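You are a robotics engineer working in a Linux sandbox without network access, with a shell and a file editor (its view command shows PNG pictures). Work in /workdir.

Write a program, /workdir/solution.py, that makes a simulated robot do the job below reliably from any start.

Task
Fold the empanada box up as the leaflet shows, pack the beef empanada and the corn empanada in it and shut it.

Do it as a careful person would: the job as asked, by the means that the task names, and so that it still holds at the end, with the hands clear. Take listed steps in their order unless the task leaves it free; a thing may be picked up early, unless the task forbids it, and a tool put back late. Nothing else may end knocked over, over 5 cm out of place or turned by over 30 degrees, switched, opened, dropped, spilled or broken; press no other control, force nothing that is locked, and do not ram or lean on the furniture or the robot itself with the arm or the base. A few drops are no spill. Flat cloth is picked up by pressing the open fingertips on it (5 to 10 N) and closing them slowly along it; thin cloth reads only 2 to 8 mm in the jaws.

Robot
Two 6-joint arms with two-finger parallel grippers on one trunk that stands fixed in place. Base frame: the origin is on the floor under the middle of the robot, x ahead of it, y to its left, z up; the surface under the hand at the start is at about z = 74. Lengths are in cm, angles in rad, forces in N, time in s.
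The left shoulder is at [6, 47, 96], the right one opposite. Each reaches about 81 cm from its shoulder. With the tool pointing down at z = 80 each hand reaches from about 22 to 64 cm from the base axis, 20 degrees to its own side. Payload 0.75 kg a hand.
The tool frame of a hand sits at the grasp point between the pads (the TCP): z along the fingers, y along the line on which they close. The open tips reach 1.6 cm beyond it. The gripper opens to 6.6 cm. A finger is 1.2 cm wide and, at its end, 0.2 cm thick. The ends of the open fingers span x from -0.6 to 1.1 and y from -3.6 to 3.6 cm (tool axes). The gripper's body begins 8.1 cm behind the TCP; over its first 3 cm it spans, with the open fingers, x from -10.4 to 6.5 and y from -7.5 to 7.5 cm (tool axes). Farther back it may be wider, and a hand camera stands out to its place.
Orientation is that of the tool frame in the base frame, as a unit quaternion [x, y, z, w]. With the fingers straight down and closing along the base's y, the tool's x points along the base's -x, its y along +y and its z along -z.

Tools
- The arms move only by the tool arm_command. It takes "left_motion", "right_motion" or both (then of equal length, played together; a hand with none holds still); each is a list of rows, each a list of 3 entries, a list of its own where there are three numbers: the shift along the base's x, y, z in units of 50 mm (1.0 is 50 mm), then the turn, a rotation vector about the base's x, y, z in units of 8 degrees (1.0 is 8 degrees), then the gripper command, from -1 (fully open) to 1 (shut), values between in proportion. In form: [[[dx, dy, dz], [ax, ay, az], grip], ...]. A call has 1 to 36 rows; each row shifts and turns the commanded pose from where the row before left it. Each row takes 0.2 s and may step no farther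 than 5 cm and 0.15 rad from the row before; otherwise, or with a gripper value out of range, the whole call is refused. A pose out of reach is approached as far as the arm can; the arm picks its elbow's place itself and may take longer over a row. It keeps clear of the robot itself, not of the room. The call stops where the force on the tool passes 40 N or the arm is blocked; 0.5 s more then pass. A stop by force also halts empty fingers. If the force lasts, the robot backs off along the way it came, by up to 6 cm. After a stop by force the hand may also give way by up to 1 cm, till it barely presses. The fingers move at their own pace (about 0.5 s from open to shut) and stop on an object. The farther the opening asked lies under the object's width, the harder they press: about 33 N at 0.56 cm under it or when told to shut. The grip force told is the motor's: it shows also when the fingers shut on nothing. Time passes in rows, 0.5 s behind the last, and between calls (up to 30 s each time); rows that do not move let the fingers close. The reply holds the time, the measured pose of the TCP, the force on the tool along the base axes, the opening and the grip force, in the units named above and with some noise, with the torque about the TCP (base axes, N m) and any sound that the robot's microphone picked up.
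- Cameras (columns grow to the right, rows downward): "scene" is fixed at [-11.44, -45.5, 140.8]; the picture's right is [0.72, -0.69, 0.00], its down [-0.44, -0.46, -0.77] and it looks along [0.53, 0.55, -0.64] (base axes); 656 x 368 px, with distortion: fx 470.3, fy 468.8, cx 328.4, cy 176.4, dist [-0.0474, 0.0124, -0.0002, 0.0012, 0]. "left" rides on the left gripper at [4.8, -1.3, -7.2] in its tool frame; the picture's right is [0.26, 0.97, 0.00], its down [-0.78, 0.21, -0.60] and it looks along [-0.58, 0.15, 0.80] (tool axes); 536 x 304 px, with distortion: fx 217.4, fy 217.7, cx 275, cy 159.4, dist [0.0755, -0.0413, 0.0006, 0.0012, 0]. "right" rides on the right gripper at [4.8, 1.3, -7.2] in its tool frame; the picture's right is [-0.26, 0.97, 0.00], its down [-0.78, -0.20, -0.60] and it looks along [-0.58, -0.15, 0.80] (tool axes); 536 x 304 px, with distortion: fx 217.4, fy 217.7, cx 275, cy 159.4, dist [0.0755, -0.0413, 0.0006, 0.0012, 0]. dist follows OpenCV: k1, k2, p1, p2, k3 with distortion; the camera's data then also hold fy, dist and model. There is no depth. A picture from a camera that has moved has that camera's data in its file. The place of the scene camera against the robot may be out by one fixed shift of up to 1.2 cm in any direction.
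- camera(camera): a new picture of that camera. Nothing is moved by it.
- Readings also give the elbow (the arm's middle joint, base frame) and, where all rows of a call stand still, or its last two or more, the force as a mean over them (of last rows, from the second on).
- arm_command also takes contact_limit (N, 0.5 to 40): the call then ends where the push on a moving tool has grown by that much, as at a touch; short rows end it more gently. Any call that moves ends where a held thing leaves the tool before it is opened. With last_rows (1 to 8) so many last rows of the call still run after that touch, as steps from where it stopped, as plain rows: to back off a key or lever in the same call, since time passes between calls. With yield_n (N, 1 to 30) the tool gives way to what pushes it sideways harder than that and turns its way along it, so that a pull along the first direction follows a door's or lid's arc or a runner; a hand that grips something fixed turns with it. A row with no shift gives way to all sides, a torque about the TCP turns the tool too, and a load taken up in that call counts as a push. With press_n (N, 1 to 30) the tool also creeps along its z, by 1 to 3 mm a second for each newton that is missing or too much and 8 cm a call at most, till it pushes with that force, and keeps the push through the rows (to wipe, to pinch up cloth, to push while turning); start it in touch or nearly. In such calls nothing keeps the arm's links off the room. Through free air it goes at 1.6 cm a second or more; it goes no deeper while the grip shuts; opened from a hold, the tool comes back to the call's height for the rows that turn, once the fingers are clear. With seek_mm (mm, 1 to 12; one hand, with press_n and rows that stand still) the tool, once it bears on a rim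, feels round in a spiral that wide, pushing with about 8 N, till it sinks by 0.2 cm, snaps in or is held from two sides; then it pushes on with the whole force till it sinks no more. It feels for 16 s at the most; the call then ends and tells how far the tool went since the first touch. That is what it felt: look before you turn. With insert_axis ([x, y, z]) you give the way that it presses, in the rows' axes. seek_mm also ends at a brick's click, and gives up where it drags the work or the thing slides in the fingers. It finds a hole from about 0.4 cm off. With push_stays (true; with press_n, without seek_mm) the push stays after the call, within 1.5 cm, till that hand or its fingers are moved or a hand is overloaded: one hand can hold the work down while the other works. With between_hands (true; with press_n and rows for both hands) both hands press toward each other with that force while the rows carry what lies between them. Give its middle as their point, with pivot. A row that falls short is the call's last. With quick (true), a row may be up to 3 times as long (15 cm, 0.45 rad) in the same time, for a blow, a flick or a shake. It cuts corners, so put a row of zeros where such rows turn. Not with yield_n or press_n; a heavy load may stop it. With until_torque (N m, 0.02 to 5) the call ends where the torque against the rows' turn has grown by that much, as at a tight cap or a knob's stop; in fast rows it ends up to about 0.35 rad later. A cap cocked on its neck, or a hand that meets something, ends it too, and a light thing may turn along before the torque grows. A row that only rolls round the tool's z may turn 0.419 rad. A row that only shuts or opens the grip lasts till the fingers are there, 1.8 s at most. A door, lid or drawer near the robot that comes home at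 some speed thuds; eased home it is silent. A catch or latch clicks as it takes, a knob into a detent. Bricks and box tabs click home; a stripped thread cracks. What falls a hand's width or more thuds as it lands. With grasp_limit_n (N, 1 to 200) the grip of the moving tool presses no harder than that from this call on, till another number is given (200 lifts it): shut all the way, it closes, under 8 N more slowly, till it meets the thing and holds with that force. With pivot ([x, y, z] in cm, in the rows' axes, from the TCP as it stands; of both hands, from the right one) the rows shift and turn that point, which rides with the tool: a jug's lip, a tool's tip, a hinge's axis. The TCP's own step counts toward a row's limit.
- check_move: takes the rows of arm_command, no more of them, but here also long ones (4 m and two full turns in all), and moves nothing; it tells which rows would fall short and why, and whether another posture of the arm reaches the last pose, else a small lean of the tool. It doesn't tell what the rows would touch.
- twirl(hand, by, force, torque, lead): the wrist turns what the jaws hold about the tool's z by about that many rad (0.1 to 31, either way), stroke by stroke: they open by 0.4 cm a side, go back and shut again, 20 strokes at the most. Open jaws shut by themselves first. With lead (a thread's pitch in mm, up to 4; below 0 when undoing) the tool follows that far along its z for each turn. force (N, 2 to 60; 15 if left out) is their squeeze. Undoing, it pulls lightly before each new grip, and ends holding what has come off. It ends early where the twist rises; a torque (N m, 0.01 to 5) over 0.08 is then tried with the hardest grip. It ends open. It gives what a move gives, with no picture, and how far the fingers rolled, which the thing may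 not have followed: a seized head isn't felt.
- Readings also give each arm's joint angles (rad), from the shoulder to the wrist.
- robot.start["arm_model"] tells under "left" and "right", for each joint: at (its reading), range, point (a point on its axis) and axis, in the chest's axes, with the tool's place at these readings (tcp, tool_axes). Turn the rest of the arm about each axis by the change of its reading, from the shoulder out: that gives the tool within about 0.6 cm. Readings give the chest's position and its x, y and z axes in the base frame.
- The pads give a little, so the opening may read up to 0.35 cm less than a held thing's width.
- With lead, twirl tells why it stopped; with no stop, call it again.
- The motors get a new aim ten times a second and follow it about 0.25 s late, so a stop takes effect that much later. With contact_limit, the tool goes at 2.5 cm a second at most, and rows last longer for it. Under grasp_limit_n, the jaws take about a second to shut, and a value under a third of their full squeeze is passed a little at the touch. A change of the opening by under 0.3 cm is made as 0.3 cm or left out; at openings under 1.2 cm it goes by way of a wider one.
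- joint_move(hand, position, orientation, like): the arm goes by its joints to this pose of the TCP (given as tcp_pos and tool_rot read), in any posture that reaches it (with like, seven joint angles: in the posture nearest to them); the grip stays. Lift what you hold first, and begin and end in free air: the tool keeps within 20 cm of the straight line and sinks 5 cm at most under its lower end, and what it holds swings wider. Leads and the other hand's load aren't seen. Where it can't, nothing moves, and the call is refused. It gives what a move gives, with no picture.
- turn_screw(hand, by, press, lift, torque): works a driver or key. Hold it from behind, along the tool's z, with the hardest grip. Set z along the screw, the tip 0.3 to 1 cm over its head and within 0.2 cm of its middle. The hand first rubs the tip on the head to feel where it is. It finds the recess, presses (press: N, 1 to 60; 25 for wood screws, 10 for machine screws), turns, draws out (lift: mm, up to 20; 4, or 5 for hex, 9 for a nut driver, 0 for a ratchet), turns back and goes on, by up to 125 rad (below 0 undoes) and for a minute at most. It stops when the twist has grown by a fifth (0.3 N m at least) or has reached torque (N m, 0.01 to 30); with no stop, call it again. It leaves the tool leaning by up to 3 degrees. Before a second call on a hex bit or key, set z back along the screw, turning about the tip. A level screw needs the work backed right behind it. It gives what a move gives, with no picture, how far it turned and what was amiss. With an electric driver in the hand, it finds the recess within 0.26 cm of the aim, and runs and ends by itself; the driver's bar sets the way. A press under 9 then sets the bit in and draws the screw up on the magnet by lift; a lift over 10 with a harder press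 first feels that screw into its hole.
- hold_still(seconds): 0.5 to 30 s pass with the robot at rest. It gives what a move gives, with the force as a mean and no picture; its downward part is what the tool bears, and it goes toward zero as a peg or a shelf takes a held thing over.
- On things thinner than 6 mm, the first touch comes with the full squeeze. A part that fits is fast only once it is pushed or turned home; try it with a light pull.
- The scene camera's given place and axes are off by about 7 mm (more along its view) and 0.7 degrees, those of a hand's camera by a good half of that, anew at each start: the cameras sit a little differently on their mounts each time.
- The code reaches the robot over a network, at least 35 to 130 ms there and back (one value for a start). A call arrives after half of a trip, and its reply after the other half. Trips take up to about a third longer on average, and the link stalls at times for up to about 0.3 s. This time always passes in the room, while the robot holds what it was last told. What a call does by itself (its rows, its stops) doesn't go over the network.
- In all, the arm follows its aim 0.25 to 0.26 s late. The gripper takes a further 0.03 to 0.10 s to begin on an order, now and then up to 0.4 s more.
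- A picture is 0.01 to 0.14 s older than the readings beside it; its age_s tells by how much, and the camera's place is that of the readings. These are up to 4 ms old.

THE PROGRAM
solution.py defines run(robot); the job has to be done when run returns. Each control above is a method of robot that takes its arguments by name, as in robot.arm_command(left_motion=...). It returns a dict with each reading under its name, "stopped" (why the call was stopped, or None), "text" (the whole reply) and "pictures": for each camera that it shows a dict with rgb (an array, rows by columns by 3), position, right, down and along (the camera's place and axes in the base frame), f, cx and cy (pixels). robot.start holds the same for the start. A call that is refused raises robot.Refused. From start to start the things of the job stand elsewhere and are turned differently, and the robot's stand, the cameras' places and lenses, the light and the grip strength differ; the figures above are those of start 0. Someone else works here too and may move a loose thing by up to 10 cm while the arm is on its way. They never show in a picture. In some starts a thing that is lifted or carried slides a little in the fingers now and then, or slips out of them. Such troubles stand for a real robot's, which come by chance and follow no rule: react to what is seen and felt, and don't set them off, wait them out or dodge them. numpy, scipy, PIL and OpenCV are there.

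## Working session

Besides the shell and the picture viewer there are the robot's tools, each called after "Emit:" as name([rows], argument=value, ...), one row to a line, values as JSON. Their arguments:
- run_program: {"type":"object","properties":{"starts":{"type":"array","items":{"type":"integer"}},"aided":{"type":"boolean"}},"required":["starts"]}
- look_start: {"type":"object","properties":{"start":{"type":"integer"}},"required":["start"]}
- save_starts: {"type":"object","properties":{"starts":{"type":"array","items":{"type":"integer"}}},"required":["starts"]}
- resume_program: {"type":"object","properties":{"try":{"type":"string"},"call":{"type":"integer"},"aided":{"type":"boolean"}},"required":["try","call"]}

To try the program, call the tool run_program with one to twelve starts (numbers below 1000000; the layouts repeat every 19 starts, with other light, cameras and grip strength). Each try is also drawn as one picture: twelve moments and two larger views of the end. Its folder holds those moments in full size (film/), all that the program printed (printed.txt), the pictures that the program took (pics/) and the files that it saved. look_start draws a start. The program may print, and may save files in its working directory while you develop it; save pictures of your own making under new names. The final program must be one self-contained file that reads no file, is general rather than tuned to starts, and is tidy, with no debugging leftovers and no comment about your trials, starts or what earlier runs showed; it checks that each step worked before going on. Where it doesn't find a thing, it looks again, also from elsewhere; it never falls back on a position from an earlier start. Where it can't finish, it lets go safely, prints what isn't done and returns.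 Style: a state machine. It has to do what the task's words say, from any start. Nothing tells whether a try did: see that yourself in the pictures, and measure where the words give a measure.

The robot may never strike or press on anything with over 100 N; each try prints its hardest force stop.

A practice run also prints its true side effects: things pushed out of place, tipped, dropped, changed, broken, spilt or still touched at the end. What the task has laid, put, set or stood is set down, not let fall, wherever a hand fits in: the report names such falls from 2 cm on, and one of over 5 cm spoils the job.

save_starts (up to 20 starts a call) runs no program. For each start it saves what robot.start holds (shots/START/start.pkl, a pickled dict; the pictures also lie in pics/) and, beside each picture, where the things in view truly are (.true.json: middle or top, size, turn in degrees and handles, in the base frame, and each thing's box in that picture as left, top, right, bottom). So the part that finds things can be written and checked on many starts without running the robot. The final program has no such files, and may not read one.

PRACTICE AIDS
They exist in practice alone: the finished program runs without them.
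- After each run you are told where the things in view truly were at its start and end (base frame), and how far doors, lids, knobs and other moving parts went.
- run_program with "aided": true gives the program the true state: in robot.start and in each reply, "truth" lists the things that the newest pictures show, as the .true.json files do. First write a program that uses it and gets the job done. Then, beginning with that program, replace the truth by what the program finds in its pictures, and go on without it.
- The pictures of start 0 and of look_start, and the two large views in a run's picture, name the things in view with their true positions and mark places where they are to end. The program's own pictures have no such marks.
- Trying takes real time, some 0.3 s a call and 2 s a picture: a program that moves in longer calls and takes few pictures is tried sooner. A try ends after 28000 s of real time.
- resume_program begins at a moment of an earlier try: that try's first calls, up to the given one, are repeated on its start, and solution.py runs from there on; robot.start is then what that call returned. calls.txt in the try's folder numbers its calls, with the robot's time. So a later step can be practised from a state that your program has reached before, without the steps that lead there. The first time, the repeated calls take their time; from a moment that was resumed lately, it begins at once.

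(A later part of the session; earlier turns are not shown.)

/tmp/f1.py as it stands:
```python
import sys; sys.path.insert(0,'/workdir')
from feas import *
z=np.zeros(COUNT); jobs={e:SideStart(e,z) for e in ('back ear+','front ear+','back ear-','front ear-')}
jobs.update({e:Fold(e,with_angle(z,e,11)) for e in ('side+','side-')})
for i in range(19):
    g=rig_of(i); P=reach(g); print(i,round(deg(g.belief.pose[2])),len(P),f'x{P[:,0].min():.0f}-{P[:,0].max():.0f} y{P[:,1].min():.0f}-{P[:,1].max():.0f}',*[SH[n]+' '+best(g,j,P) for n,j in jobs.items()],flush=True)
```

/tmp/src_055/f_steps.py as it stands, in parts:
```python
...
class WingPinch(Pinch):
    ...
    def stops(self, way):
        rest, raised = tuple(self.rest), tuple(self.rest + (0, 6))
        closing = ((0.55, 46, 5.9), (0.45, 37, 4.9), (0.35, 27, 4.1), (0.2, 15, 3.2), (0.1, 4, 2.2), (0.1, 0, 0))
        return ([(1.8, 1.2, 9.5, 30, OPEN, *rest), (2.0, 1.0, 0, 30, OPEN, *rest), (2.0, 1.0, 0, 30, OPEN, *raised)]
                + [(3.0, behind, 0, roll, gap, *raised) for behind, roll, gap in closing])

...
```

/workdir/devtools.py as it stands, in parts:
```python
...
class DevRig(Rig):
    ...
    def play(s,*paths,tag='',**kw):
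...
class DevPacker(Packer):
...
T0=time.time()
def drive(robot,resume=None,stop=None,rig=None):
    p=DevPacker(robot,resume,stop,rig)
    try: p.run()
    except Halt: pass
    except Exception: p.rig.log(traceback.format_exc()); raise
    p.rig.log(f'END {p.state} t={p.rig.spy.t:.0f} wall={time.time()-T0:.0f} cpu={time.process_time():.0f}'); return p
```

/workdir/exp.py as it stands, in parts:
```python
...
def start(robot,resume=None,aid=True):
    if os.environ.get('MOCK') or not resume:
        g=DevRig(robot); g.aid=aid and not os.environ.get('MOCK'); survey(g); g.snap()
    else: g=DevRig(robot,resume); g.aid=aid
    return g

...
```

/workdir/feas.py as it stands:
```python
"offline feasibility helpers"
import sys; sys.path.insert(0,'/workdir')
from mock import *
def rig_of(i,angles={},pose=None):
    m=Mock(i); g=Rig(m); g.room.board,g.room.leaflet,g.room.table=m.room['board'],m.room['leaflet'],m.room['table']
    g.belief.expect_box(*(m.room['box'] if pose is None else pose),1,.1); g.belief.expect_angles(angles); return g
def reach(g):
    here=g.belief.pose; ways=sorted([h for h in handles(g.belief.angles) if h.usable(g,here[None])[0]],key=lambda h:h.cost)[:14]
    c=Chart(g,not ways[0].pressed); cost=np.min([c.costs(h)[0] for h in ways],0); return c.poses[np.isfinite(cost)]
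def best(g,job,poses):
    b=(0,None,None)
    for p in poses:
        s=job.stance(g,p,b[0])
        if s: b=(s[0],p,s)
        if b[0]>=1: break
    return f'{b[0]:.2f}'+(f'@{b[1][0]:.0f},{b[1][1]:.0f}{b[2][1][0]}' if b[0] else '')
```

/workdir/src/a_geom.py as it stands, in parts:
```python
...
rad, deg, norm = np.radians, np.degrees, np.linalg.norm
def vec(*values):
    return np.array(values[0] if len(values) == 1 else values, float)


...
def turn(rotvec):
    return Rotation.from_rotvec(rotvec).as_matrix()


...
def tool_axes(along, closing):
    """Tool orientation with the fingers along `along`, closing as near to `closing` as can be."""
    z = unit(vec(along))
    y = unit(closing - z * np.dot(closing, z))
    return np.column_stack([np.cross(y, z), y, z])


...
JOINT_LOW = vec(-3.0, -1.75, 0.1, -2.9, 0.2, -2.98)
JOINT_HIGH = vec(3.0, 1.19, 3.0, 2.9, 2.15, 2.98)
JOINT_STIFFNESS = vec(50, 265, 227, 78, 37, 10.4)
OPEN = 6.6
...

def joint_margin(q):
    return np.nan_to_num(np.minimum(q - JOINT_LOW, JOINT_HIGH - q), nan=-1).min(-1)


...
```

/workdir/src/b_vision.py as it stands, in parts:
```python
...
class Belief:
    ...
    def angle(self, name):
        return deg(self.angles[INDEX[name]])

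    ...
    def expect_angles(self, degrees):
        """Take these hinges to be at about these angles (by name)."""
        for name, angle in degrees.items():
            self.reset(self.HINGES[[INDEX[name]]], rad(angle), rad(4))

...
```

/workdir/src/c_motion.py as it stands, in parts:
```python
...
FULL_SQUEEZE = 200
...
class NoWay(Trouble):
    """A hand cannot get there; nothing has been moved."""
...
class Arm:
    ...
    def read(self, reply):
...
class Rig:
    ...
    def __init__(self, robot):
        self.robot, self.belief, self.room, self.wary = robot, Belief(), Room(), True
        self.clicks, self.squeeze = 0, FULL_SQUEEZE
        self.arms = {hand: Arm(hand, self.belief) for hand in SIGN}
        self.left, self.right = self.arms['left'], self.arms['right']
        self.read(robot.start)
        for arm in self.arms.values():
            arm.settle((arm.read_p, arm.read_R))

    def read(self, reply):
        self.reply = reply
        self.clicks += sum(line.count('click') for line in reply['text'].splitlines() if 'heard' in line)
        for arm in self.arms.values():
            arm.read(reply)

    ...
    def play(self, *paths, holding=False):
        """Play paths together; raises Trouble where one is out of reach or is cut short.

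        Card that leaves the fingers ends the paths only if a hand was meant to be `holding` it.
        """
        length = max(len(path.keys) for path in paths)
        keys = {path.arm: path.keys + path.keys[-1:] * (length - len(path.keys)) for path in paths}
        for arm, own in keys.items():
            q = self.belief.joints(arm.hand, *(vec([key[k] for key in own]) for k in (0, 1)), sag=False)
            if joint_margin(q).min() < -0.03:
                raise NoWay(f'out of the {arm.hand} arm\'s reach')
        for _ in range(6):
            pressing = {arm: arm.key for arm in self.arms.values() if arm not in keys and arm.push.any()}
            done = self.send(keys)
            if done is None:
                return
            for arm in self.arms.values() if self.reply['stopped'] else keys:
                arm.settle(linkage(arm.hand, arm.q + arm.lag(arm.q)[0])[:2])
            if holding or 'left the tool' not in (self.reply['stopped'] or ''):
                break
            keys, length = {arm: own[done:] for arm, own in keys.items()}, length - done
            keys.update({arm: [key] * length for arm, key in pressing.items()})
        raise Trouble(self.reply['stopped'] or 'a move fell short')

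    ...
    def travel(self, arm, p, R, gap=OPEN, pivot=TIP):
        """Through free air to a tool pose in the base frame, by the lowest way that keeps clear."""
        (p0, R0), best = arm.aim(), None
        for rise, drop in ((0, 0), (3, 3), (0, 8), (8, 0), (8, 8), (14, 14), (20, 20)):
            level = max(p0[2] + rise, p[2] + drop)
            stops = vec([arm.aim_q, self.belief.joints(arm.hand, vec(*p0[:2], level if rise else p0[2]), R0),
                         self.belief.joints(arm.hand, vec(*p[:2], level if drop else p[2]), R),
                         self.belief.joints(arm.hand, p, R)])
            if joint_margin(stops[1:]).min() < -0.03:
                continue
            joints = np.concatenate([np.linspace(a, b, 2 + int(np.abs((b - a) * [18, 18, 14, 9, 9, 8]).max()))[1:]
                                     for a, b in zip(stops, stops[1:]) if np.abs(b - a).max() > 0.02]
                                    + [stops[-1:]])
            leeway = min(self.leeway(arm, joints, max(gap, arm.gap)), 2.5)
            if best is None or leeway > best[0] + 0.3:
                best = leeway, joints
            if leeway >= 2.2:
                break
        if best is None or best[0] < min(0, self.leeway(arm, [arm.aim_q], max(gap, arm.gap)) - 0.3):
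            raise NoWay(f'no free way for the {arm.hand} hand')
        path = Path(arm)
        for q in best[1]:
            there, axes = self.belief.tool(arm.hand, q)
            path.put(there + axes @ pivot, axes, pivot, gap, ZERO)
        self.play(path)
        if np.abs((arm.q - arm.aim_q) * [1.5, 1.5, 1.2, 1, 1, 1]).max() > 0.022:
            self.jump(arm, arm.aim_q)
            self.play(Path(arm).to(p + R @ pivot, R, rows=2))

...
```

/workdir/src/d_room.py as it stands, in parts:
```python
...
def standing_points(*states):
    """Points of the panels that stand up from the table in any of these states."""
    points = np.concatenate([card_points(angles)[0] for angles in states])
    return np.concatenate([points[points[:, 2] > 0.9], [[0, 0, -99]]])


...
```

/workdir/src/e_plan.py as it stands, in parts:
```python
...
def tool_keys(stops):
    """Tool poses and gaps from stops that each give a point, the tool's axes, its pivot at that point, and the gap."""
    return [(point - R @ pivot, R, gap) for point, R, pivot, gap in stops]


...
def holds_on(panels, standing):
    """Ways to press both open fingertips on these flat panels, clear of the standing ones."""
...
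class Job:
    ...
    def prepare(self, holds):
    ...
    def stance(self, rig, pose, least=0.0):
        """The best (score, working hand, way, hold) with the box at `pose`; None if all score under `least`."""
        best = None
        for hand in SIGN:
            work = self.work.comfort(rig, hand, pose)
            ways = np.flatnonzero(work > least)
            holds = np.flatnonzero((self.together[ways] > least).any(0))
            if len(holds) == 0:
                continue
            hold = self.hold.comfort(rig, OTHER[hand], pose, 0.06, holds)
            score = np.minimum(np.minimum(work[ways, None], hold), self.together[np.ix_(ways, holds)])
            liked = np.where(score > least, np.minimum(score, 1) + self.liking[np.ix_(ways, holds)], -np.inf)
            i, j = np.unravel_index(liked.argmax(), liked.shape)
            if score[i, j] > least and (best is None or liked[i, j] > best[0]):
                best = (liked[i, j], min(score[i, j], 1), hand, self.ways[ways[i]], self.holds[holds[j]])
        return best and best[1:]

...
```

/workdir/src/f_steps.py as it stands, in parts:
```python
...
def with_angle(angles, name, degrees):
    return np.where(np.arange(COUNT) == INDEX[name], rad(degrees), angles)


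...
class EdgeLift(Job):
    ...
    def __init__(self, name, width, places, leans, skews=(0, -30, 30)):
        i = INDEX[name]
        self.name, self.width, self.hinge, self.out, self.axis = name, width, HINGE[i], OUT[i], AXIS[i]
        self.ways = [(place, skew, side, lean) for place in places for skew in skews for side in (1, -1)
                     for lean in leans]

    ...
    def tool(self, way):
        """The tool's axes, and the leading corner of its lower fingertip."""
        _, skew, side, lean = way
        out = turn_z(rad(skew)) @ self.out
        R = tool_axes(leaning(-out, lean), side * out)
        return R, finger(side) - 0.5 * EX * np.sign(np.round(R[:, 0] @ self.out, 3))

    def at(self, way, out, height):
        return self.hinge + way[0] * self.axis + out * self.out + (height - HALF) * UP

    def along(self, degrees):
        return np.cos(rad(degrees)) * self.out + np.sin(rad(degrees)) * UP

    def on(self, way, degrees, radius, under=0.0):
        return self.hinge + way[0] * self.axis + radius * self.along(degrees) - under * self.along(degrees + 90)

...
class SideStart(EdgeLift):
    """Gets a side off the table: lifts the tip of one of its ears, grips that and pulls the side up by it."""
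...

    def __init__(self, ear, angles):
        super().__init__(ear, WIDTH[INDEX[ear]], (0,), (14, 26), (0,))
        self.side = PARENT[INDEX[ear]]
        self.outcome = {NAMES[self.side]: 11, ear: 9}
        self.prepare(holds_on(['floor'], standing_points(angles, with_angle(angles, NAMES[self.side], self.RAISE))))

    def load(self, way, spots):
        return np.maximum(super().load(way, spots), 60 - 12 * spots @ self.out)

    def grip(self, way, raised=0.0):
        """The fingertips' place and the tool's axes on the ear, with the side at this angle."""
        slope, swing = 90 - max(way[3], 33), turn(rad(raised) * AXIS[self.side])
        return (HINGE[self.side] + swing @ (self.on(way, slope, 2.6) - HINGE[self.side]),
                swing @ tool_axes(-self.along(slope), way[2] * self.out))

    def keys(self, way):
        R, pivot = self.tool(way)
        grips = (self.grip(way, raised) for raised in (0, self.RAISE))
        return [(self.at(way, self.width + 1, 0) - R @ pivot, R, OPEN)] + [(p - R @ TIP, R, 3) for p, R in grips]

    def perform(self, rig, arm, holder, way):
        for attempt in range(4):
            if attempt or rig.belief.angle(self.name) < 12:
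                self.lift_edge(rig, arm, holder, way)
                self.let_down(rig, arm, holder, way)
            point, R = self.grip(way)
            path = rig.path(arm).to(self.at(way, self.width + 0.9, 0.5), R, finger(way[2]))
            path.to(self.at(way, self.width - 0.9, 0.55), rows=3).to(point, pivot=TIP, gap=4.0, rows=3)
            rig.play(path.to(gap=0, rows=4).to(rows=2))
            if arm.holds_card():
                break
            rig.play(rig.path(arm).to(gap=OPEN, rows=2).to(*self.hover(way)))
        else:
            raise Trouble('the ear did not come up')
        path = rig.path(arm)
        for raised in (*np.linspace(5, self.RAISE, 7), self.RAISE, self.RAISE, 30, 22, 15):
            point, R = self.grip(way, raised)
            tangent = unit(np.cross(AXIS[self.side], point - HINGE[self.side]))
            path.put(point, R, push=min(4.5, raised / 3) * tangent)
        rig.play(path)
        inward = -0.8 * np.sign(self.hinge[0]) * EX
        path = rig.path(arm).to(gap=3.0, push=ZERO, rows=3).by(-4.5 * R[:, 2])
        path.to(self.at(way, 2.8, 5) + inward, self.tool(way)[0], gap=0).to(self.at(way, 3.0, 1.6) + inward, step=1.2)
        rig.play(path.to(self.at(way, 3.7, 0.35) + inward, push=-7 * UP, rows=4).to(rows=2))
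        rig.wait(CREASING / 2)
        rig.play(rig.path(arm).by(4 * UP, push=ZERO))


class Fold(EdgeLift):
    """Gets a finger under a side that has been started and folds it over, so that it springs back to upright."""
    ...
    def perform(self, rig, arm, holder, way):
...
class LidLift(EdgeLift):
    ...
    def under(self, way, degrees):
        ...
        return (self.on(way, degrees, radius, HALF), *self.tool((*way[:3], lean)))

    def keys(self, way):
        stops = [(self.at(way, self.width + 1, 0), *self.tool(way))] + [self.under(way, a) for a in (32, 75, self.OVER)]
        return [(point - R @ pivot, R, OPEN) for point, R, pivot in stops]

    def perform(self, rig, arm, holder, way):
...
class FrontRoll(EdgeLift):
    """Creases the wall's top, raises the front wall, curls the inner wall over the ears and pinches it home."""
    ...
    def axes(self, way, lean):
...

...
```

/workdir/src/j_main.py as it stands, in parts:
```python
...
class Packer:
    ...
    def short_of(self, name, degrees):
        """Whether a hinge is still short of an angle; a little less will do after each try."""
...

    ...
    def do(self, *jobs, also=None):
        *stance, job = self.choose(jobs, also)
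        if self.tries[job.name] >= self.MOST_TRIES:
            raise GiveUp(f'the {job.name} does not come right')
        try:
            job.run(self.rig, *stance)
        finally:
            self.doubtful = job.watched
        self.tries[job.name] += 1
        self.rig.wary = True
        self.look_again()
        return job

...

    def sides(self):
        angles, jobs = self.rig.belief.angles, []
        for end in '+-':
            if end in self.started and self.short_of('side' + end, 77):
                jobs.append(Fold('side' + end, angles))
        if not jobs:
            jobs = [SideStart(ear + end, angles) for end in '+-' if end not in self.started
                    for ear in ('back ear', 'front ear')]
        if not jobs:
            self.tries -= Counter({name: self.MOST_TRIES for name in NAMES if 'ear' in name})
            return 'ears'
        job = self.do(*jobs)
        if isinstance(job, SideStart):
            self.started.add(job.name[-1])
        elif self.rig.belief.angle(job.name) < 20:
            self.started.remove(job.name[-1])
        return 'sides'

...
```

```bash
cd /workdir && python3 - <<'E'
s=open('src/f_steps.py').read()
s=s.replace("        _, skew, side, lean = way\n","        _, skew, side, lean = way[:4]\n")
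a=s.index("    def __init__(self, ear, angles):"); b=s.index("    def perform(self, rig, arm, holder, way):\n        for attempt")
s=s[:a]+'''    def __init__(self, ear, angles):
        super().__init__(ear, WIDTH[INDEX[ear]], (0,), (14, 26), (0, -25, 25))
        self.ways = [(*way, slant) for way in self.ways for slant in (0, 14, 28)]
        self.side = PARENT[INDEX[ear]]
        self.outcome = {NAMES[self.side]: 11, ear: 9}
        panels = ('floor', 'back', 'lid') if 'back' in ear else ('floor', 'front')
        self.prepare(holds_on(panels, standing_points(angles, with_angle(angles, NAMES[self.side], self.RAISE))))

    def like(self, way):
        return super().like(way) - way[4] / 200

    def load(self, way, spots):
        return np.maximum(super().load(way, spots), np.interp(spots @ self.out, (-7, 5, 11, 14), (144, 0, 30, 75)))

    def grip(self, way, raised=0.0):
        """The fingertips' place and the tool's axes on the ear, with the side at this angle."""
        slope, swing = 90 - max(way[3], 33), turn(rad(raised) * AXIS[self.side])
        fingers = -np.cos(rad(way[4])) * self.along(slope) - np.sin(rad(way[4])) * OUT[self.side]
        return (HINGE[self.side] + swing @ (self.on(way, slope, 2.6) - HINGE[self.side]),
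                swing @ tool_axes(fingers, -way[2] * self.along(slope + 90)))

    def flatten(self, way, out, height):
        return self.at(way, out, height) - 0.8 * OUT[self.side], self.tool(way)[0], TIP, 0

    def keys(self, way):
        (R, pivot), (point, axes) = self.tool(way), self.grip(way, 15)
        return tool_keys([(self.at(way, self.width + 1, 0), R, pivot, OPEN), (self.on(way, self.CARRY, self.width), R, pivot, OPEN),
                          *((*self.grip(way, raised), TIP, 3) for raised in np.linspace(0, self.RAISE, 4)),
                          (point - 4.5 * axes[:, 2], axes, TIP, 3), self.flatten(way, 3.7, 0.35)])

'''+s[b:]
s=s.replace('''        inward = -0.8 * np.sign(self.hinge[0]) * EX
        path = rig.path(arm).to(gap=3.0, push=ZERO, rows=3).by(-4.5 * R[:, 2])
        path.to(self.at(way, 2.8, 5) + inward, self.tool(way)[0], gap=0).to(self.at(way, 3.0, 1.6) + inward, step=1.2)
        rig.play(path.to(self.at(way, 3.7, 0.35) + inward, push=-7 * UP, rows=4).to(rows=2))
''','''        path = rig.path(arm).to(gap=3.0, push=ZERO, rows=3).by(-4.5 * R[:, 2])
        path.to(*self.flatten(way, 2.8, 5)).to(*self.flatten(way, 3.0, 1.6), step=1.2)
        rig.play(path.to(*self.flatten(way, 3.7, 0.35), push=-7 * UP, rows=4).to(rows=2))
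''')
s=s.replace('''        stops = [(self.at(way, self.width + 1, 0), *self.tool(way))] + [self.under(way, a) for a in (32, 75, self.OVER)]
        return [(point - R @ pivot, R, OPEN) for point, R, pivot in stops]
''','''        stops = [(self.at(way, self.width + 1, 0), *self.tool(way)), *(self.under(way, a) for a in (10, 21, 32, 55, 80, self.OVER))]
        R, pivot = stops[-1][1:]
        stops += [(self.on(way, 36, 15.8, HALF) - back * R[:, 2], R, pivot) for back in (0, 6)]
        return tool_keys((*stop, OPEN) for stop in stops)
''')
open('src/f_steps.py','w').write(s)
E
export OMP_NUM_THREADS=1 OPENBLAS_NUM_THREADS=1; time python3 /tmp/f1.py | cut -d' ' -f1,2,6-
```

```text
0 164 Eb+ 1.00@45,18r Ef+ 0.57@36,16l Eb- 1.00@36,16r Ef- 0.57@36,16l S+ 0.86@45,18l S- 0.86@36,24l
1 161 Eb+ 0.71@47,36l Ef+ 0.00 Eb- 0.65@35,42l Ef- 0.00 S+ 0.54@44,30l S- 0.86@37,26l
2 29 Eb+ 0.29@29,21l Ef+ 0.28@30,21l Eb- 0.00 Ef- 1.00@32,7r S+ 1.00@29,11l S- 1.00@38,5r
3 -9 Eb+ 0.29@29,20l Ef+ 0.35@27,24r Eb- 0.00 Ef- 0.36@42,22r S+ 0.82@35,24l S- 0.00
4 155 Eb+ 1.00@46,14r Ef+ 1.00@31,-2l Eb- 1.00@29,24r Ef- 1.00@26,-0l S+ 0.86@44,14l S- 0.89@32,16l
5 -24 Eb+ 1.00@34,8l Ef+ 1.00@30,20r Eb- 1.00@34,8l Ef- 1.00@43,18r S+ 0.90@33,16l S- 0.73@42,12l
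6 -161 Eb+ 0.21@34,30l Ef+ 0.00 Eb- 0.71@30,34l Ef- 0.00 S+ 0.00 S- 0.80@31,30l
7 9 Eb+ 0.94@36,6l Ef+ 0.07@34,6r Eb- 0.91@43,4l Ef- 1.00@36,12r S+ 1.00@31,8l S- 1.00@43,4r
8 173 Eb+ 1.00@40,14r Ef+ 0.94@37,12l Eb- 0.83@32,20r Ef- 1.00@32,12l S+ 0.86@43,14l S- 1.00@34,12l
9 163 Eb+ 1.00@44,18r Ef+ 0.79@35,12l Eb- 1.00@36,16r Ef- 0.86@35,12l S+ 0.86@45,18l S- 0.86@36,26l
10 161 Eb+ 0.71@48,35l Ef+ 0.51@37,17l Eb- 1.00@37,17r Ef- 0.42@37,17l S+ 0.64@45,21l S- 0.86@37,25l
11 170 Eb+ 0.23@40,23l Ef+ 0.05@34,23l Eb- 0.71@33,41l Ef- 0.05@34,23l S+ 0.07@40,23l S- 0.86@34,23l
12 43 Eb+ 0.00 Ef+ 0.45@28,20l Eb- 0.00 Ef- 1.00@31,14r S+ 1.00@26,18l S- 1.00@34,10r
13 174 Eb+ 0.78@41,19r Ef+ 0.57@35,17l Eb- 0.71@29,41l Ef- 0.57@32,17l S+ 0.69@42,17l S- 0.95@35,19l
14 -166 Eb+ 0.71@39,20l Ef+ 0.00 Eb- 0.71@22,32l Ef- 0.57@30,18l S+ 0.54@39,20l S- 1.00@34,20l
15 -9 Eb+ 1.00@33,9l Ef+ 1.00@29,21r Eb- 1.00@42,7l Ef- 1.00@41,15r S+ 0.94@32,11l S- 1.00@44,7r
16 1 Eb+ 1.00@31,10l Ef+ 0.94@32,2r Eb- 1.00@38,4l Ef- 1.00@38,6r S+ 1.00@32,14l S- 0.96@43,12r
17 28 Eb+ 0.25@34,21l Ef+ 0.00 Eb- 0.23@41,17l Ef- 1.00@34,13r S+ 1.00@34,13l S- 1.00@37,15r
18 -20 Eb+ 1.00@34,9l Ef+ 1.00@28,23r Eb- 1.00@34,1l Ef- 1.00@43,15r S+ 1.00@34,1r S- 1.00@41,-1l
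real	0m22.010s
user	0m21.565s
sys	0m0.404s
```

```bash
cd /workdir && python3 - <<'E'
import pickle
m=pickle.load(open('shots/0/start.pkl','rb'))['arm_model']['left']
print([j['range'] for j in (m['joints'] if 'joints' in m else m.values()) if isinstance(j,dict) and 'range' in j])
s=open('src/a_geom.py').read()
s=s.replace("JOINT_STIFFNESS =","JOINT_SPARE = vec(0.1, 0.03, 0.05, 0.2, 0.1, 0.14)\nJOINT_STIFFNESS =")
s=s.replace('''def joint_margin(q):
    return np.nan_to_num(np.minimum(q - JOINT_LOW, JOINT_HIGH - q), nan=-1).min(-1)
''','''def joint_margin(q, spare=0.0):
    return np.nan_to_num(np.minimum(q - JOINT_LOW, JOINT_HIGH - q) + spare, nan=-1).min(-1)
''')
open('src/a_geom.py','w').write(s)
s=open('src/c_motion.py').read()
s=s.replace("if joint_margin(q).min() < -0.03:\n                raise NoWay(f'out","if joint_margin(q, JOINT_SPARE).min() < 0:\n                raise NoWay(f'out")
s=s.replace("if joint_margin(stops[1:]).min() < -0.03:","if joint_margin(stops[1:], JOINT_SPARE).min() < 0:")
s=s.replace("self.clicks, self.squeeze = 0, FULL_SQUEEZE","self.clicks, self.squeeze, self.dead_ends = 0, FULL_SQUEEZE, []")
open('src/c_motion.py','w').write(s)
s=open('src/e_plan.py').read()
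s=s.replace('''            ways = np.flatnonzero(work > least)
''','''            for name, arm, way, spot in rig.dead_ends:
                if (name, arm) == (self.name, hand) and way in self.ways and norm((pose - spot) * [1, 1, 15]) < 2.5:
                    work[self.ways.index(way)] = 0
            ways = np.flatnonzero(work > least)
''')
open('src/e_plan.py','w').write(s)
s=open('src/j_main.py').read()
s=s.replace('''            job.run(self.rig, *stance)
        finally:''','''            job.run(self.rig, *stance)
        except NoWay:
            self.rig.dead_ends.append((job.name, *stance[:2], self.rig.belief.pose))
            raise
        finally:''')
a=s.index("    def sides(self):"); b=s.index("        if not jobs:\n            self.tries -=")
s=s[:a]+'''    def sides(self):
        angles = self.rig.belief.angles
        jobs = [Fold('side' + end, angles) for end in '+-' if end in self.started and self.short_of('side' + end, 77)]
        jobs += [SideStart(ear + end, angles) for end in '+-' if end not in self.started
                 for ear in ('back ear', 'front ear')]
'''+s[b:]
open('src/j_main.py','w').write(s)
E
cat > mockall <<'E'
#!/bin/bash
export OMP_NUM_THREADS=1 OPENBLAS_NUM_THREADS=1; cd /workdir; L=${@:-$(seq 0 18)}
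echo $L | tr ' ' '\n' | xargs -P2 -n1 python3 mock.py 2>&1 | sort -n > /tmp/mockall.txt
E
chmod +x mockall; (./mockall &) ; cat > solution.py <<'E'
import sys; sys.path.insert(0,'/workdir')
from devtools import *
def run(robot): drive(robot,('057_start7',238),fix=lambda p:p.rig.belief.expect_angles(FrontRoll.LATCHED),stop=lambda p:sum(p.troubles.values())>=3)
E
python3 - <<'E'
s=open('/workdir/devtools.py').read()
s=s.replace("def drive(robot,resume=None,stop=None,rig=None):\n    p=DevPacker(robot,resume,stop,rig)\n","def drive(robot,resume=None,stop=None,rig=None,fix=None):\n    p=DevPacker(robot,resume,stop,rig); fix and fix(p)\n")
open('/workdir/devtools.py','w').write(s)
E
```

```text
[]
```

Emit:
resume_program(try="057_start7", call=238, aided=true)

```text
start 7: the program ran to its end; ended at 1507 s after 237 calls; force stops 0; side effects: none; picture: runs/058_start7/film.png
truly, at the start (base frame, cm): empanada box middle [35.9, 8.4, 74.1], turned 9.0 degrees; beef empanada middle [34.5, -17.4, 76.1], turned -12.0 degrees; empanada box inside top [35.9, 8.6, 74.3], turned 9.0 degrees; corn empanada middle [31.2, -26.9, 76.1], turned -27.0 degrees; serving board middle [32.8, -22.1, 74.4], turned -19.0 degrees; empanada box back wall middle [34.3, 18.2, 74.1], turned to -0.0 degrees (shut 90.0, open 0.0); empanada box left side middle [25.6, 6.7, 74.1], turned to 0.0 degrees (shut 90.0, open 0.0); empanada box left back ear middle [24.0, 16.5, 74.1], turned to 0.0 degrees (shut 90.0, open 0.0); empanada box right side middle [46.2, 10.1, 74.1], turned to 0.0 degrees (shut 90.0, open 0.0); empanada box right back ear middle [44.6, 19.9, 74.1], turned to 0.0 degrees (shut 90.0, open 0.0); empanada box front wall middle [37.5, -1.4, 74.1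], turned to -0.0 degrees (shut 90.0, open 0.0); empanada box lid middle [32.8, 27.5, 74.1], turned to 0.0 degrees (shut 90.0, open 0.0); empanada box left front ear middle [27.3, -3.3, 74.1], turned to -0.0 degrees (shut 90.0, open 0.0); empanada box wall top middle [38.0, -3.9, 74.1], turned to -0.0 degrees (shut 90.0, open 0.0); empanada box left lid wing middle [23.4, 26.2, 74.1], turned to 0.0 degrees (shut 90.0, open 0.0); empanada box inner wall middle [38.4, -6.4, 74.1], turned to 0.0 degrees (shut 90.0, open 0.0)
truly, at the end (base frame, cm): empanada box middle [34.9, 11.1, 74.1], turned 2.0 degrees; beef empanada middle [31.4, 9.6, 75.6], turned -63.0 degrees; serving board middle [32.8, -22.1, 74.4], turned -19.0 degrees; empanada box back wall middle [34.7, 18.8, 76.4], turned to 89.8 degrees (shut 90.0, open 0.0); empanada box lid middle [34.9, 11.6, 79.1], turned to 86.4 degrees (shut 90.0, open 0.0); empanada box left lid wing middle [27.9, 11.0, 77.6], turned to 114.9 degrees (shut 90.0, open 0.0); empanada box left side middle [26.7, 10.8, 76.4], turned to 88.6 degrees (shut 90.0, open 0.0); empanada box right side middle [43.1, 11.4, 76.4], turned to 88.6 degrees (shut 90.0, open 0.0); empanada box wall top middle [35.2, 3.7, 78.7], turned to 84.7 degrees (shut 90.0, open 0.0)
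truly, parts that move: empanada box back wall turns from 90 (shut) to 0 (open) degrees: -0 at the start, -0.2 to 92.6 on the way, 89.8 at the end; empanada box left side turns from 90 (shut) to 0 (open) degrees: 0 at the start, 0 to 90.1 on the way, 88.6 at the end; empanada box left back ear turns from 90 (shut) to 0 (open) degrees: 0 at the start, 0 to 172 on the way, 172 at the end; empanada box right side turns from 90 (shut) to 0 (open) degrees: 0 at the start, 0 to 91.8 on the way, 88.6 at the end; empanada box right back ear turns from 90 (shut) to 0 (open) degrees: 0 at the start, 0 to 172 on the way, 172 at the end; empanada box front wall turns from 90 (shut) to 0 (open) degrees: -0 at the start, -0 to 92.8 on the way, 89.3 at the end; empanada box lid turns from 90 (shut) to 0 (open) degrees: 0 at the start, 0 to 101.8 on the way, 86.4 at the end; empanada box left front ear turns from 90 (shut) to 0 (open) degrees: -0 at the start, -0 to 116.1 on the way, 89.6 at the end
wings: the box is not where it was
pack: stopped in row 4 (right hand): the held thing left the tool; the commanded pose is now the measured one
The box is folded, packed and shut.
```

```bash
cd /workdir && cat /tmp/mockall.txt | cut -c1-250; grep -vE '^  .*fit|CHECK|move_box| run \|' runs/058_start7/log.txt | cut -c1-170 | sed 's/stopped in row//'
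```

```text
0 done 1117s 474c 115p cpu52 M Sir1.0 M Fol0.8 M Sir0.9 Fol0.8 Eal1.0 Eal1.0 Eal1.0 M Eal1.0 M Frl0.6 M Lir1.0 M Wir1.0 Wir1.0 M Wir1.0 M Wir1.0 M Flr1.0 M Par1.0 Par1.0 Shl1.0
1 front 566s 218c 56p cpu35 M Sil0.7 M Fol0.5 M Sil0.6 M Fol0.8 Eal1.0 Eal1.0 Eal1.0 Eal0.9 !! front: Trouble the hands cannot get at the top @ front do choose choose !! front: Trouble the hands cannot get at the top @ front do choose choose
2 done 1080s 456c 106p cpu42 Sir0.8 M For0.9 M Sir1.0 Fol0.8 Eal1.0 Eal1.0 Eal1.0 M Eal1.0 M Frl0.7 M Lir1.0 Wir0.6 Wir1.0 M Wir1.0 Wir0.7 M Flr1.0 M Par1.0 Par1.0 Shl1.0
3 front 555s 214c 55p cpu32 M Sir0.3 M Sil0.2 M Fol0.8 M Fol0.8 Eal1.0 Eal0.9 Eal0.7 M Eal1.0 !! front: Trouble the hands cannot get at the top @ front do choose choose !! front: Trouble the hands cannot get at the top @ front do choose choose
4 done 1136s 469c 109p cpu40 Sir1.0 M Fol0.8 M M Sir0.9 M Fol0.4 Eal1.0 Eal0.9 Eal0.9 Eal0.7 M Frl0.6 Lir0.8 M Wir1.0 Wir1.0 M Wir1.0 Wir1.0 M Flr1.0 M Par1.0 Par0.9 Shl0.9
5 done 1087s 442c 106p cpu32 M Sir0.9 M Sir0.9 M Fol0.5 M Fol0.8 Eal1.0 Eal1.0 Eal1.0 Eal1.0 M Frl0.7 Lir1.0 Wir0.7 Wir1.0 M Wir1.0 Wir1.0 M Flr1.0 M Par1.0 Par0.7 Shl1.0
6 done 1139s 423c 100p cpu33 M Sil0.7 M Fol0.8 M Sil0.7 M Fol0.6 Eal0.9 Eal0.9 Eal0.8 Eal0.7 M Frr0.6 M Lil1.0 Wil1.0 Wil1.0 Wil0.9 Wil0.6 Fll1.0 Par0.9 Par0.8 Shl1.0
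7 done 1100s 439c 106p cpu39 Sil0.8 Fol1.0 M Sir1.0 M Fol0.8 Eal1.0 Eal1.0 Eal1.0 Eal1.0 M Frl0.6 M Lir1.0 M Wir1.0 Wir1.0 M Wir1.0 Wir0.6 M Flr0.9 M Par1.0 Par1.0 Shl1.0
8 done 1106s 437c 103p cpu33 Sil0.5 Fol0.8 M Sir1.0 M Fol0.5 Eal1.0 Eal1.0 Eal1.0 Eal0.6 M Frl0.7 M Lir1.0 Wir1.0 Wir1.0 M Wir1.0 Wir0.9 M Flr0.9 M Par1.0 Par0.9 Shl1.0
9 done 1095s 437c 103p cpu31 M Sir1.0 M Sir0.9 Fol0.8 M Fol0.8 Eal1.0 Eal1.0 Eal1.0 Eal1.0 M Frl0.7 Lir1.0 Wir0.6 Wir1.0 M Wir1.0 Wir1.0 M Flr0.9 M Par1.0 Par1.0 Shl0.9
10 pack 1044s 433c 106p cpu37 M Sir1.0 M Fol0.8 M Sil0.7 M Fol0.8 Eal1.0 Eal1.0 Eal0.9 Eal0.9 M Frl0.6 Lir1.0 M Wir1.0 Wir1.0 M Wir1.0 Wir0.9 M Flr0.9 M Par1.0 Par1.0 !! pack: NoWay no free way for the right hand @ pack do run take travel Par1.0 !! p
11 done 1130s 468c 112p cpu45 M Sil0.6 M Fol0.8 M Sil0.7 M Fol0.8 Eal1.0 Eal1.0 Eal1.0 Eal0.9 M Frl0.4 M Lir0.4 M Wir1.0 Wir1.0 M Wir1.0 Wir0.7 M Flr1.0 M Par0.7 Par1.0 Shl0.9
12 done 1120s 467c 112p cpu48 M Sir1.0 M For1.0 M Sir1.0 Fol0.8 Eal1.0 Eal1.0 Eal1.0 M Eal1.0 M Frl0.6 M Lir1.0 M Wir1.0 Wir1.0 M Wir1.0 Wir1.0 M Flr0.9 M Par1.0 Par0.8 Shl1.0
13 done 1097s 450c 106p cpu43 M Sir0.7 M Sir0.6 Fol0.8 M Fol0.8 Eal1.0 Eal1.0 Eal1.0 Eal0.9 M Frl0.6 M Lir1.0 Wir0.6 Wir1.0 M Wir1.0 Wir1.0 M Flr1.0 M Par1.0 Par1.0 Shl0.9
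14 done 1117s 461c 109p cpu48 M Sil0.7 Fol0.8 M Sir1.0 Fol0.8 Eal1.0 Eal1.0 Eal1.0 M Eal1.0 M Frl0.6 M Lir1.0 M Wir1.0 Wir1.0 M Wir1.0 Wir0.9 M Flr1.0 M Par1.0 Par1.0 Shl1.0
15 pack 1022s 409c 100p cpu44 Sil0.7 Sil0.7 M Fol0.9 M Fol0.8 Eal1.0 Eal1.0 Eal1.0 Eal1.0 M Frl0.6 Lir1.0 M Wir1.0 Wir1.0 M Wir1.0 Wir0.7 M Flr1.0 M Par1.0 Par0.6 !! pack: NoWay no free way for the right hand @ pack do run take travel Par0.6 !! pack:
16 done 1108s 441c 106p cpu41 M Sir1.0 M Sil0.9 Fol0.9 M Fol0.8 Eal1.0 Eal1.0 Eal1.0 Eal1.0 M Frl0.7 M Lir1.0 Wir1.0 Wir1.0 M Wir1.0 Wir0.8 M Flr0.9 M Par1.0 Par1.0 Shl1.0
17 done 1089s 431c 105p cpu49 M Sir1.0 M For1.0 M Sil0.7 M Fol0.8 Eal1.0 Eal1.0 Eal0.9 Eal0.5 M Frl0.7 Lir1.0 M Wir1.0 Wir1.0 M Wir1.0 Wir1.0 M Flr1.0 M Par1.0 Par1.0 Shl0.9
18 done 1123s 465c 112p cpu46 M Sir0.9 M Sir1.0 M Fol1.0 M Fol0.8 Eal1.0 Eal1.0 Eal1.0 M Eal1.0 M Frl0.7 M Lir1.0 Wir1.0 Wir1.0 M Wir1.0 Wir0.8 M Flr0.9 M Par1.0 Par1.0 Shl1.0
238 JUMP left [-0.001, -0.008, 0.017, -0.002, -0.014, 0.002]
239 JUMP right [-0.005, -0.001, -0.007, 0.004, 0.006, -0.006]
== 240 lid t=797 wall=233 cpu=1
MOVE left grip [-8.2, 3.5, 1.8] to [34.3, 17.3],209 in 5
249 INSPECT err[0.3, -0.3],-0.8 Ef+~85(90) | 34.2,17.9,-150  cpu1
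JOB LidLift lid 1.00 right (3.5, 0, -1, 22) hold ([-0.0, -0.8], -18) at [34.5, 17.6],209 cpu4
255 touch_down |r e[0.13,0.02,-0.09] 0.2 F[4,-0,7] | 34.0,18.1,-151 
257 lift_edge |r e[0.1,-0,0.29] 0.6 F[2,7,0] |l e[-0.06,-0.36,-0.12] 0.6 F[-1,-2,29] | 34.0,18.1,-151 B=6 L=23 Fl=3.8
258 perform |r e[-0.26,1.9,0.48] 1.5 F[12,9,10] |l e[-0.1,-0.37,-0.13] 0.8 F[0,-3,24] | 34.1,18.1,-150 B=0 L=49 Fl=5.8
259 perform |r e[-0.15,0.14,0.13] 0.4 F[11,5,-0] | 34.1,18.2,-150 B=8 L=101 Fl=2.1
260 wait 34.1,18.1,-150 L=102 Fl=2.0
261 perform |r e[-0.01,0.1,0.04] 0.3 F[1,1,-3] | 34.1,18.1,-150 B=0 L=55 Fl=1.5
267 INSPECT err[0.1, -0.5],-0.2 L~50(54) Fl~31(2) Ef+~84(90) | 34.1,18.2,-150  cpu5
== 267 lid t=891 wall=403 cpu=10
== 267 wings t=891 wall=403 cpu=10
MOVE left grip [8.2, 3.5, 1.8] to [38.7, 21.7],180 in 4
276 INSPECT err[0.1, -0.7],0.5 Fl~31(2) Ef+~84(90) | 38.5,22.4,-180  cpu1
JOB WingTwist wing+ 1.00 right (33, -1) hold ([-0.0, 2.1], 5) at [38.6, 21.7],181 cpu3
283 perform |r e[-0.08,-0.04,-0.01] 0.3 F[1,4,2] o0.21/33 | 38.5,22.3,-180 B=0.5 Fl=1.4 W+=31
284 perform |r e[0.36,0,-0.12] 1.3 F[3,5,1] o0.19/34 | 38.5,22.3,-180 B=0.9 Fl=-8 W+=126
285 wait 38.5,22.3,-180 B=0 Fl=-10 W+=127
286 perform |r e[-0.04,-0.07,0.11] 0.1 F[0,0,-2] o2.98/0 | 38.5,22.3,-180 Fl=-1.1 W+=75
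291 INSPECT err[0.2, -0.7],0.1 Fl~31(-1) Ef+~84(90) | 38.5,22.4,-180  cpu3
== 291 wings t=980 wall=572 cpu=17
JOB WingPinch wing+ 1.00 right 1 hold ([3.3, 2.1], 5) at [38.7, 21.7],180 cpu0
298 perform |r e[-0.14,0.07,-0] 0.3 F[4,6,1] | 38.5,22.4,-179 B=0.6 L=58
299 STOP at key 12  13 (right hand): the held thing left the tool; the commanded pose is now the measured one 38.5,22.3,-178 B=0 L=61 Fl=1.4 W+=114
300 perform |r e[0.26,-0,-0.28] 0.6 F[-4,-5,-0] o0.66/11 | 38.5,22.3,-178 L=58 W+=172
301 wait 38.5,22.3,-178 B=0.6 L=57
302 perform |r e[-0.15,0.15,-0.34] 0.3 F[-3,-4,-2] o4.96/0 | 38.5,22.3,-178 B=0 L=53 W+=100
305 JUMP left [0.001, -0.009, 0.019, 0.003, -0.01, 0.006]
309 INSPECT err[0.1, -0.5],-0.2 Fl~31(1) Ef+~83(90) | 38.5,22.3,-178  cpu3
== 309 wings t=1021 wall=649 cpu=21
MOVE left grip [8.2, 3.5, 1.8] to [35.6, 21.8],162 in 3
318 INSPECT err[0.3, -0.8],-0.6 Fl~30(1) Ef+~83(90) | 35.7,22.5,163  cpu1
JOB WingTwist wing- 1.00 right (33, 1) hold ([-0.0, 2.1], 5) at [36.0, 21.7],162 cpu3
325 perform |r e[-0.06,0.18,-0.29] 0.7 F[3,6,3] o0.19/33 | 35.7,22.5,163 L=52 Fl=1.3 W-=30
326 perform |r e[-0.37,0.04,-0.12] 1.1 F[-2,-9,-2] o0.19/33 | 35.7,22.5,163 W-=126
327 wait 35.7,22.5,163 B=2.4 L=49 Fl=1.0 W-=127
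328 perform |r e[-0.05,-0.02,-0.35] 0.1 F[-2,-4,1] o2.99/0 | 35.7,22.5,163 B=0 L=52 W-=75
333 INSPECT err[-0.0, -0.6],-1.0 L~43(52) Fl~29(1) Ef+~83(90) | 35.7,22.5,163  cpu3
== 333 wings t=1107 wall=807 cpu=29
MOVE left grip [8.2, 3.5, 1.8] to [38.7, 23.9],182 in 3
342 INSPECT err[0.4, -0.5],-0.0 T~80(84) L~44(52) Fl~29(1) Ef+~83(90) | 38.5,24.4,-178  cpu1
JOB WingPinch wing- 1.00 right 1 hold ([-0.0, 2.1], 5) at [38.9, 23.9],182 cpu3
!! wings: Moved the box is not where it was @ wings do run call check_box
346 let_go |l e[-0.09,-0.02,0.03] 0.3 F[-1,-0,-2] | 38.5,24.4,-178 
== 347 wings t=1151 wall=855 cpu=32
350 INSPECT err[0.1, -0.6],-0.3 T~80(84) L~47(52) Fl~29(1) Ef+~83(90) | 38.5,24.4,-178  cpu3
JOB WingPinch wing- 0.80 right -1 hold ([-0.0, 2.1], 5) at [38.6, 23.8],182 cpu0
358 perform |r e[-0.13,0.07,-0.32] 0.6 F[9,8,-1] | 38.5,24.4,-178 L=55
359 perform |r e[-0.5,0.24,-0.01] 1.5 F[-6,-6,-3] o0.6/14 | 38.6,24.3,-179 L=54 Fl=1.4 W-=172
360 wait 38.6,24.3,-179 L=53
361 perform |r e[-0.21,0.11,-0.24] 0.7 F[-6,-6,-2] o4.99/0 | 38.6,24.3,-179 L=49 W-=100
366 INSPECT err[0.1, -0.7],-0.1 T~80(84) L~40(49) Fl~28(1) Ef+~83(90) | 38.6,24.3,-179  cpu3
== 366 wings t=1197 wall=939 cpu=39
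== 366 flap t=1197 wall=939 cpu=39
MOVE left grip [8.2, 3.5, 1.8] to [34.2, 13.6],201 in 6
374 INSPECT err[-0.0, -0.5],-0.9 T~80(84) L~42(49) Fl~27(1) Ef+~83(90) | 34.1,14.4,-158  cpu1
JOB FlapTwist flap 1.00 right (-18, 1) hold ([-0.0, 2.1], -18) at [34.1, 13.9],201 cpu4
381 perform |r e[-0.14,0.04,-0.26] 0.4 F[5,4,2] o0.19/33 | 34.1,14.4,-158 L=42 Fl=27
382 perform |r e[-0.16,-0.01,-0.18] 0.4 F[4,3,1] o0.19/33 | 34.1,14.4,-158 L=24 Fl=65
383 perform |r e[-0.16,-0.15,-0.14] 0.5 F[3,3,2] o0.19/33 | 34.1,14.3,-159 L=13 Fl=100
384 wait 34.1,14.3,-159 
385 perform |r e[-0.14,0.43,-0.3] 0.2 F[-5,-2,-1] o0.18/33 | 34.2,14.3,-159 L=47 Fl=38
386 perform |r e[-0.13,0.37,-0.97] 0.8 F[7,9,-6] o0.18/33 | 34.2,14.3,-159 B=41 L=45 Fl=17
387 wait 34.2,14.3,-159 B=42 L=44
388 perform |r e[-0.11,0.33,-0.45] 0.4 F[-10,-8,0] o0.18/33 | 34.2,14.3,-159 B=30 L=46 Fl=28
389 perform |r e[-0.08,0.21,-0.23] 0.2 F[6,6,-3] | 34.2,14.3,-159 B=18 L=36 Fl=34
395 INSPECT err[0.3, -0.4],0.2 T~80(84) Ef+~83(90) | 34.2,14.2,-159  cpu4
== 395 pack t=1285 wall=1105 cpu=48
  397 pastries [([34.5, -17.9], -12), ([30.9, -27.4], -22)] true [([34.5, -17.4, 76.1], -12.0), ([31.2, -26.9, 76.1], -27.0)]
MOVE left grip [8.2, 3.5, 1.8] to [34.5, 11.8],361 in 17
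406 INSPECT err[0.2, -0.4],0.0 T~78(84) Ef+~83(90) | 34.5,12.6,1  cpu1
JOB Pack empanada 1.00 right (-32, 0, 1, -1, -1) hold None at [34.7, 12.2],361 cpu3
  409 pastries [([34.3, -17.9], -12), ([31.4, -27.5], -32)] true [([34.5, -17.4, 76.1], -12.0), ([31.2, -26.9, 76.1], -27.0)]
410 take |r e[0.04,-0,-0.13] 0.6 F[-3,-3,2] | 34.5,12.6,1 
411 take |r e[0.06,0.05,-0.2] 0.5 F[-2,-3,2] o4.22/4 | 34.5,12.6,1 
412 take |r e[0.03,-0.09,-0.31] 0.7 F[-1,-0,-4] o4.22/4 | 34.5,12.6,1 
413 swing |r e[-0.04,-0.03,-0.3] 0.4 F[-4,-7,1] o4.22/4 | 34.5,12.6,1 
415 set_down |r e[0.02,0,-0.07] 0.3 F[-4,-6,4] o4.22/4 | 34.5,12.6,1 
416 set_down |r e[0.28,0.2,0.03] 1.0 F[-1,-1,1] o5.42/0 | 34.4,12.5,1 Eb+=90
417 set_down |r e[0.09,-0.04,-0.12] 0.5 F[-1,0,-3] | 34.3,12.5,1 
== 417 pack t=1349 wall=1200 cpu=52
418 JUMP right [-0.008, -0.006, 0.023, 0.012, -0.027, -0.015]
  421 pastries [([31.6, 12.9], -89)] true [([31.4, 13.1, 75.6], -89.0), ([31.2, -26.9, 76.1], -27.0)]
  423 pastries [([31.0, -27.5], -25)] true [([31.4, 13.1, 75.6], -89.0), ([31.2, -26.9, 76.1], -27.0)]
JOB Pack empanada 0.94 right (-32, 8, 1, 1, -1) hold None at [34.6, 12.0],361 cpu0
  425 pastries [([31.0, -27.5], -26)] true [([31.4, 13.1, 75.6], -89.0), ([31.2, -26.9, 76.1], -27.0)]
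426 take |r e[-0.17,0.04,0.09] 0.6 F[-2,-3,2] | 34.3,12.5,1 
427 take |r e[-0.08,0.24,0.1] 0.4 F[-1,-1,3] o4.12/5 | 34.3,12.5,1 
428 STOP at key 3  4 (right hand): the held thing left the tool; the commanded pose is now the measured one 34.3,12.5,1 
428 take |r e[0,0,0] 0.0 F[1,0,1] o2.19/0 | 34.3,12.5,1   4 (right hand): the held thing left the tool; the commanded pose is now the measured one TROUBLE s
!! pack: Trouble  4 (right hand): the held thing left the tool; the commanded pose is now the measured one @ pack do run take play play play
429 let_go |r e[-0.12,-0.06,-0.17] 0.3 F[-1,0,-3] o4.19/0 | 34.3,12.5,1 
== 430 pack t=1377 wall=1231 cpu=52
433 INSPECT err[0.0, -0.5],-0.9 T~77(84) I~99(95) Ef+~82(90) | 34.3,12.5,1  cpu1
  436 pastries [([31.6, 12.7], -89)] true [([31.4, 13.1, 75.6], -89.0), ([31.1, -26.5, 76.1], -21.0)]
  438 pastries [([31.3, -27.0], -23)] true [([31.4, 13.1, 75.6], -89.0), ([31.1, -26.5, 76.1], -21.0)]
JOB Pack empanada 1.00 right (-32, 8, 1, 1, -1) hold None at [34.3, 12.0],360 cpu0
  440 pastries [([30.9, -27.1], -19)] true [([31.4, 13.1, 75.6], -89.0), ([31.1, -26.5, 76.1], -21.0)]
441 take |r e[-0.14,-0.12,-0.19] 0.4 F[-3,-3,2] | 34.3,12.5,1 
442 take |r e[-0.05,0.07,-0.16] 0.3 F[-0,-2,3] o4.24/2 | 34.3,12.5,1 
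443 take |r e[-0.09,-0.11,-0.28] 0.4 F[-1,-1,-4] o4.24/3 | 34.3,12.5,1 
444 swing |r e[-0.29,0.12,-0.31] 0.5 F[-4,-7,1] o4.24/3 | 34.3,12.5,1 
446 set_down |r e[-0.35,0.28,-0.04] 0.3 F[-3,-3,2] o4.24/3 | 34.3,12.5,1 
447 set_down |r e[-0.24,0.48,0.06] 1.0 F[-0,-0,1] o5.43/0 | 34.3,12.5,1 
448 set_down |r e[-0.22,0.22,0.09] 0.3 F[-2,-1,-3] | 34.3,12.5,1 
== 448 pack t=1421 wall=1288 cpu=54
  450 pastries [([31.5, 12.8], -88), ([37.2, 13.1], -86)] true [([31.4, 13.1, 75.6], -89.0), ([37.2, 13.6, 75.6], -85.0)]
== 450 shut t=1423 wall=1291 cpu=54
JOB Shut shutting 1.00 left -1 hold ([0.0, -8.0], 20) at [34.4, 12.0],360 cpu0
451 JUMP right [-0.001, 0.003, 0.006, 0.02, -0.003, -0.022]
461 perform |l e[0.22,0.51,0.15] 0.4 F[-6,9,7] | 34.6,11.9,1 B=93 L=67 Fl=37 Eb+=170 Eb-=168 W-=108
462 perform |r e[-0.1,0.01,-0.02] 0.1 F[-1,-2,-2] | 34.6,11.6,0 B=92 L=69 Eb-=169 W-=107
463 perform |r e[0.11,-0.15,0.07] 0.4 F[-5,-15,2] |l e[0.32,0.15,0.43] 0.6 F[1,6,2] | 34.6,11.2,0 I=94 B=91 L=58 Fl=118 Eb+=167 Eb-=166 W-=106
464 perform |l e[0.75,0.2,1.26] 1.7 F[-10,18,26] | 35.1,11.1,2 B=92 L=61 Fl=114 Eb+=168 Eb-=167
465 perform |r e[0.1,0.02,0.09] 0.5 F[4,6,-2] |l e[0.71,0.08,0.16] 1.1 F[1,4,5] | 35.1,11.1,2 T=85 B=88 L=81 Fl=93 S+=89 Eb+=172 Eb-=171
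466 perform |l e[0.72,0.35,0.44] 1.3 F[-3,8,12] | 35.1,11.0,2 L=86 Fl=92 Eb-=172 W-=111
467 wait 35.1,11.0,2 B=90 Fl=93 W-=115
468 perform |l e[-0.13,-0.03,0.1] 0.4 F[5,-3,-2] | 34.9,11.1,2 
474 INSPECT err[0.3, -0.9],-0.5 T~77(85) I~99(94) Fl~86(93) Ef+~83(90) Eb+~91(172) Eb-~90(172) W-~101(115) | 34.9,11.1,2  cpu5
END done t=1507 wall=1439 cpu=60
```

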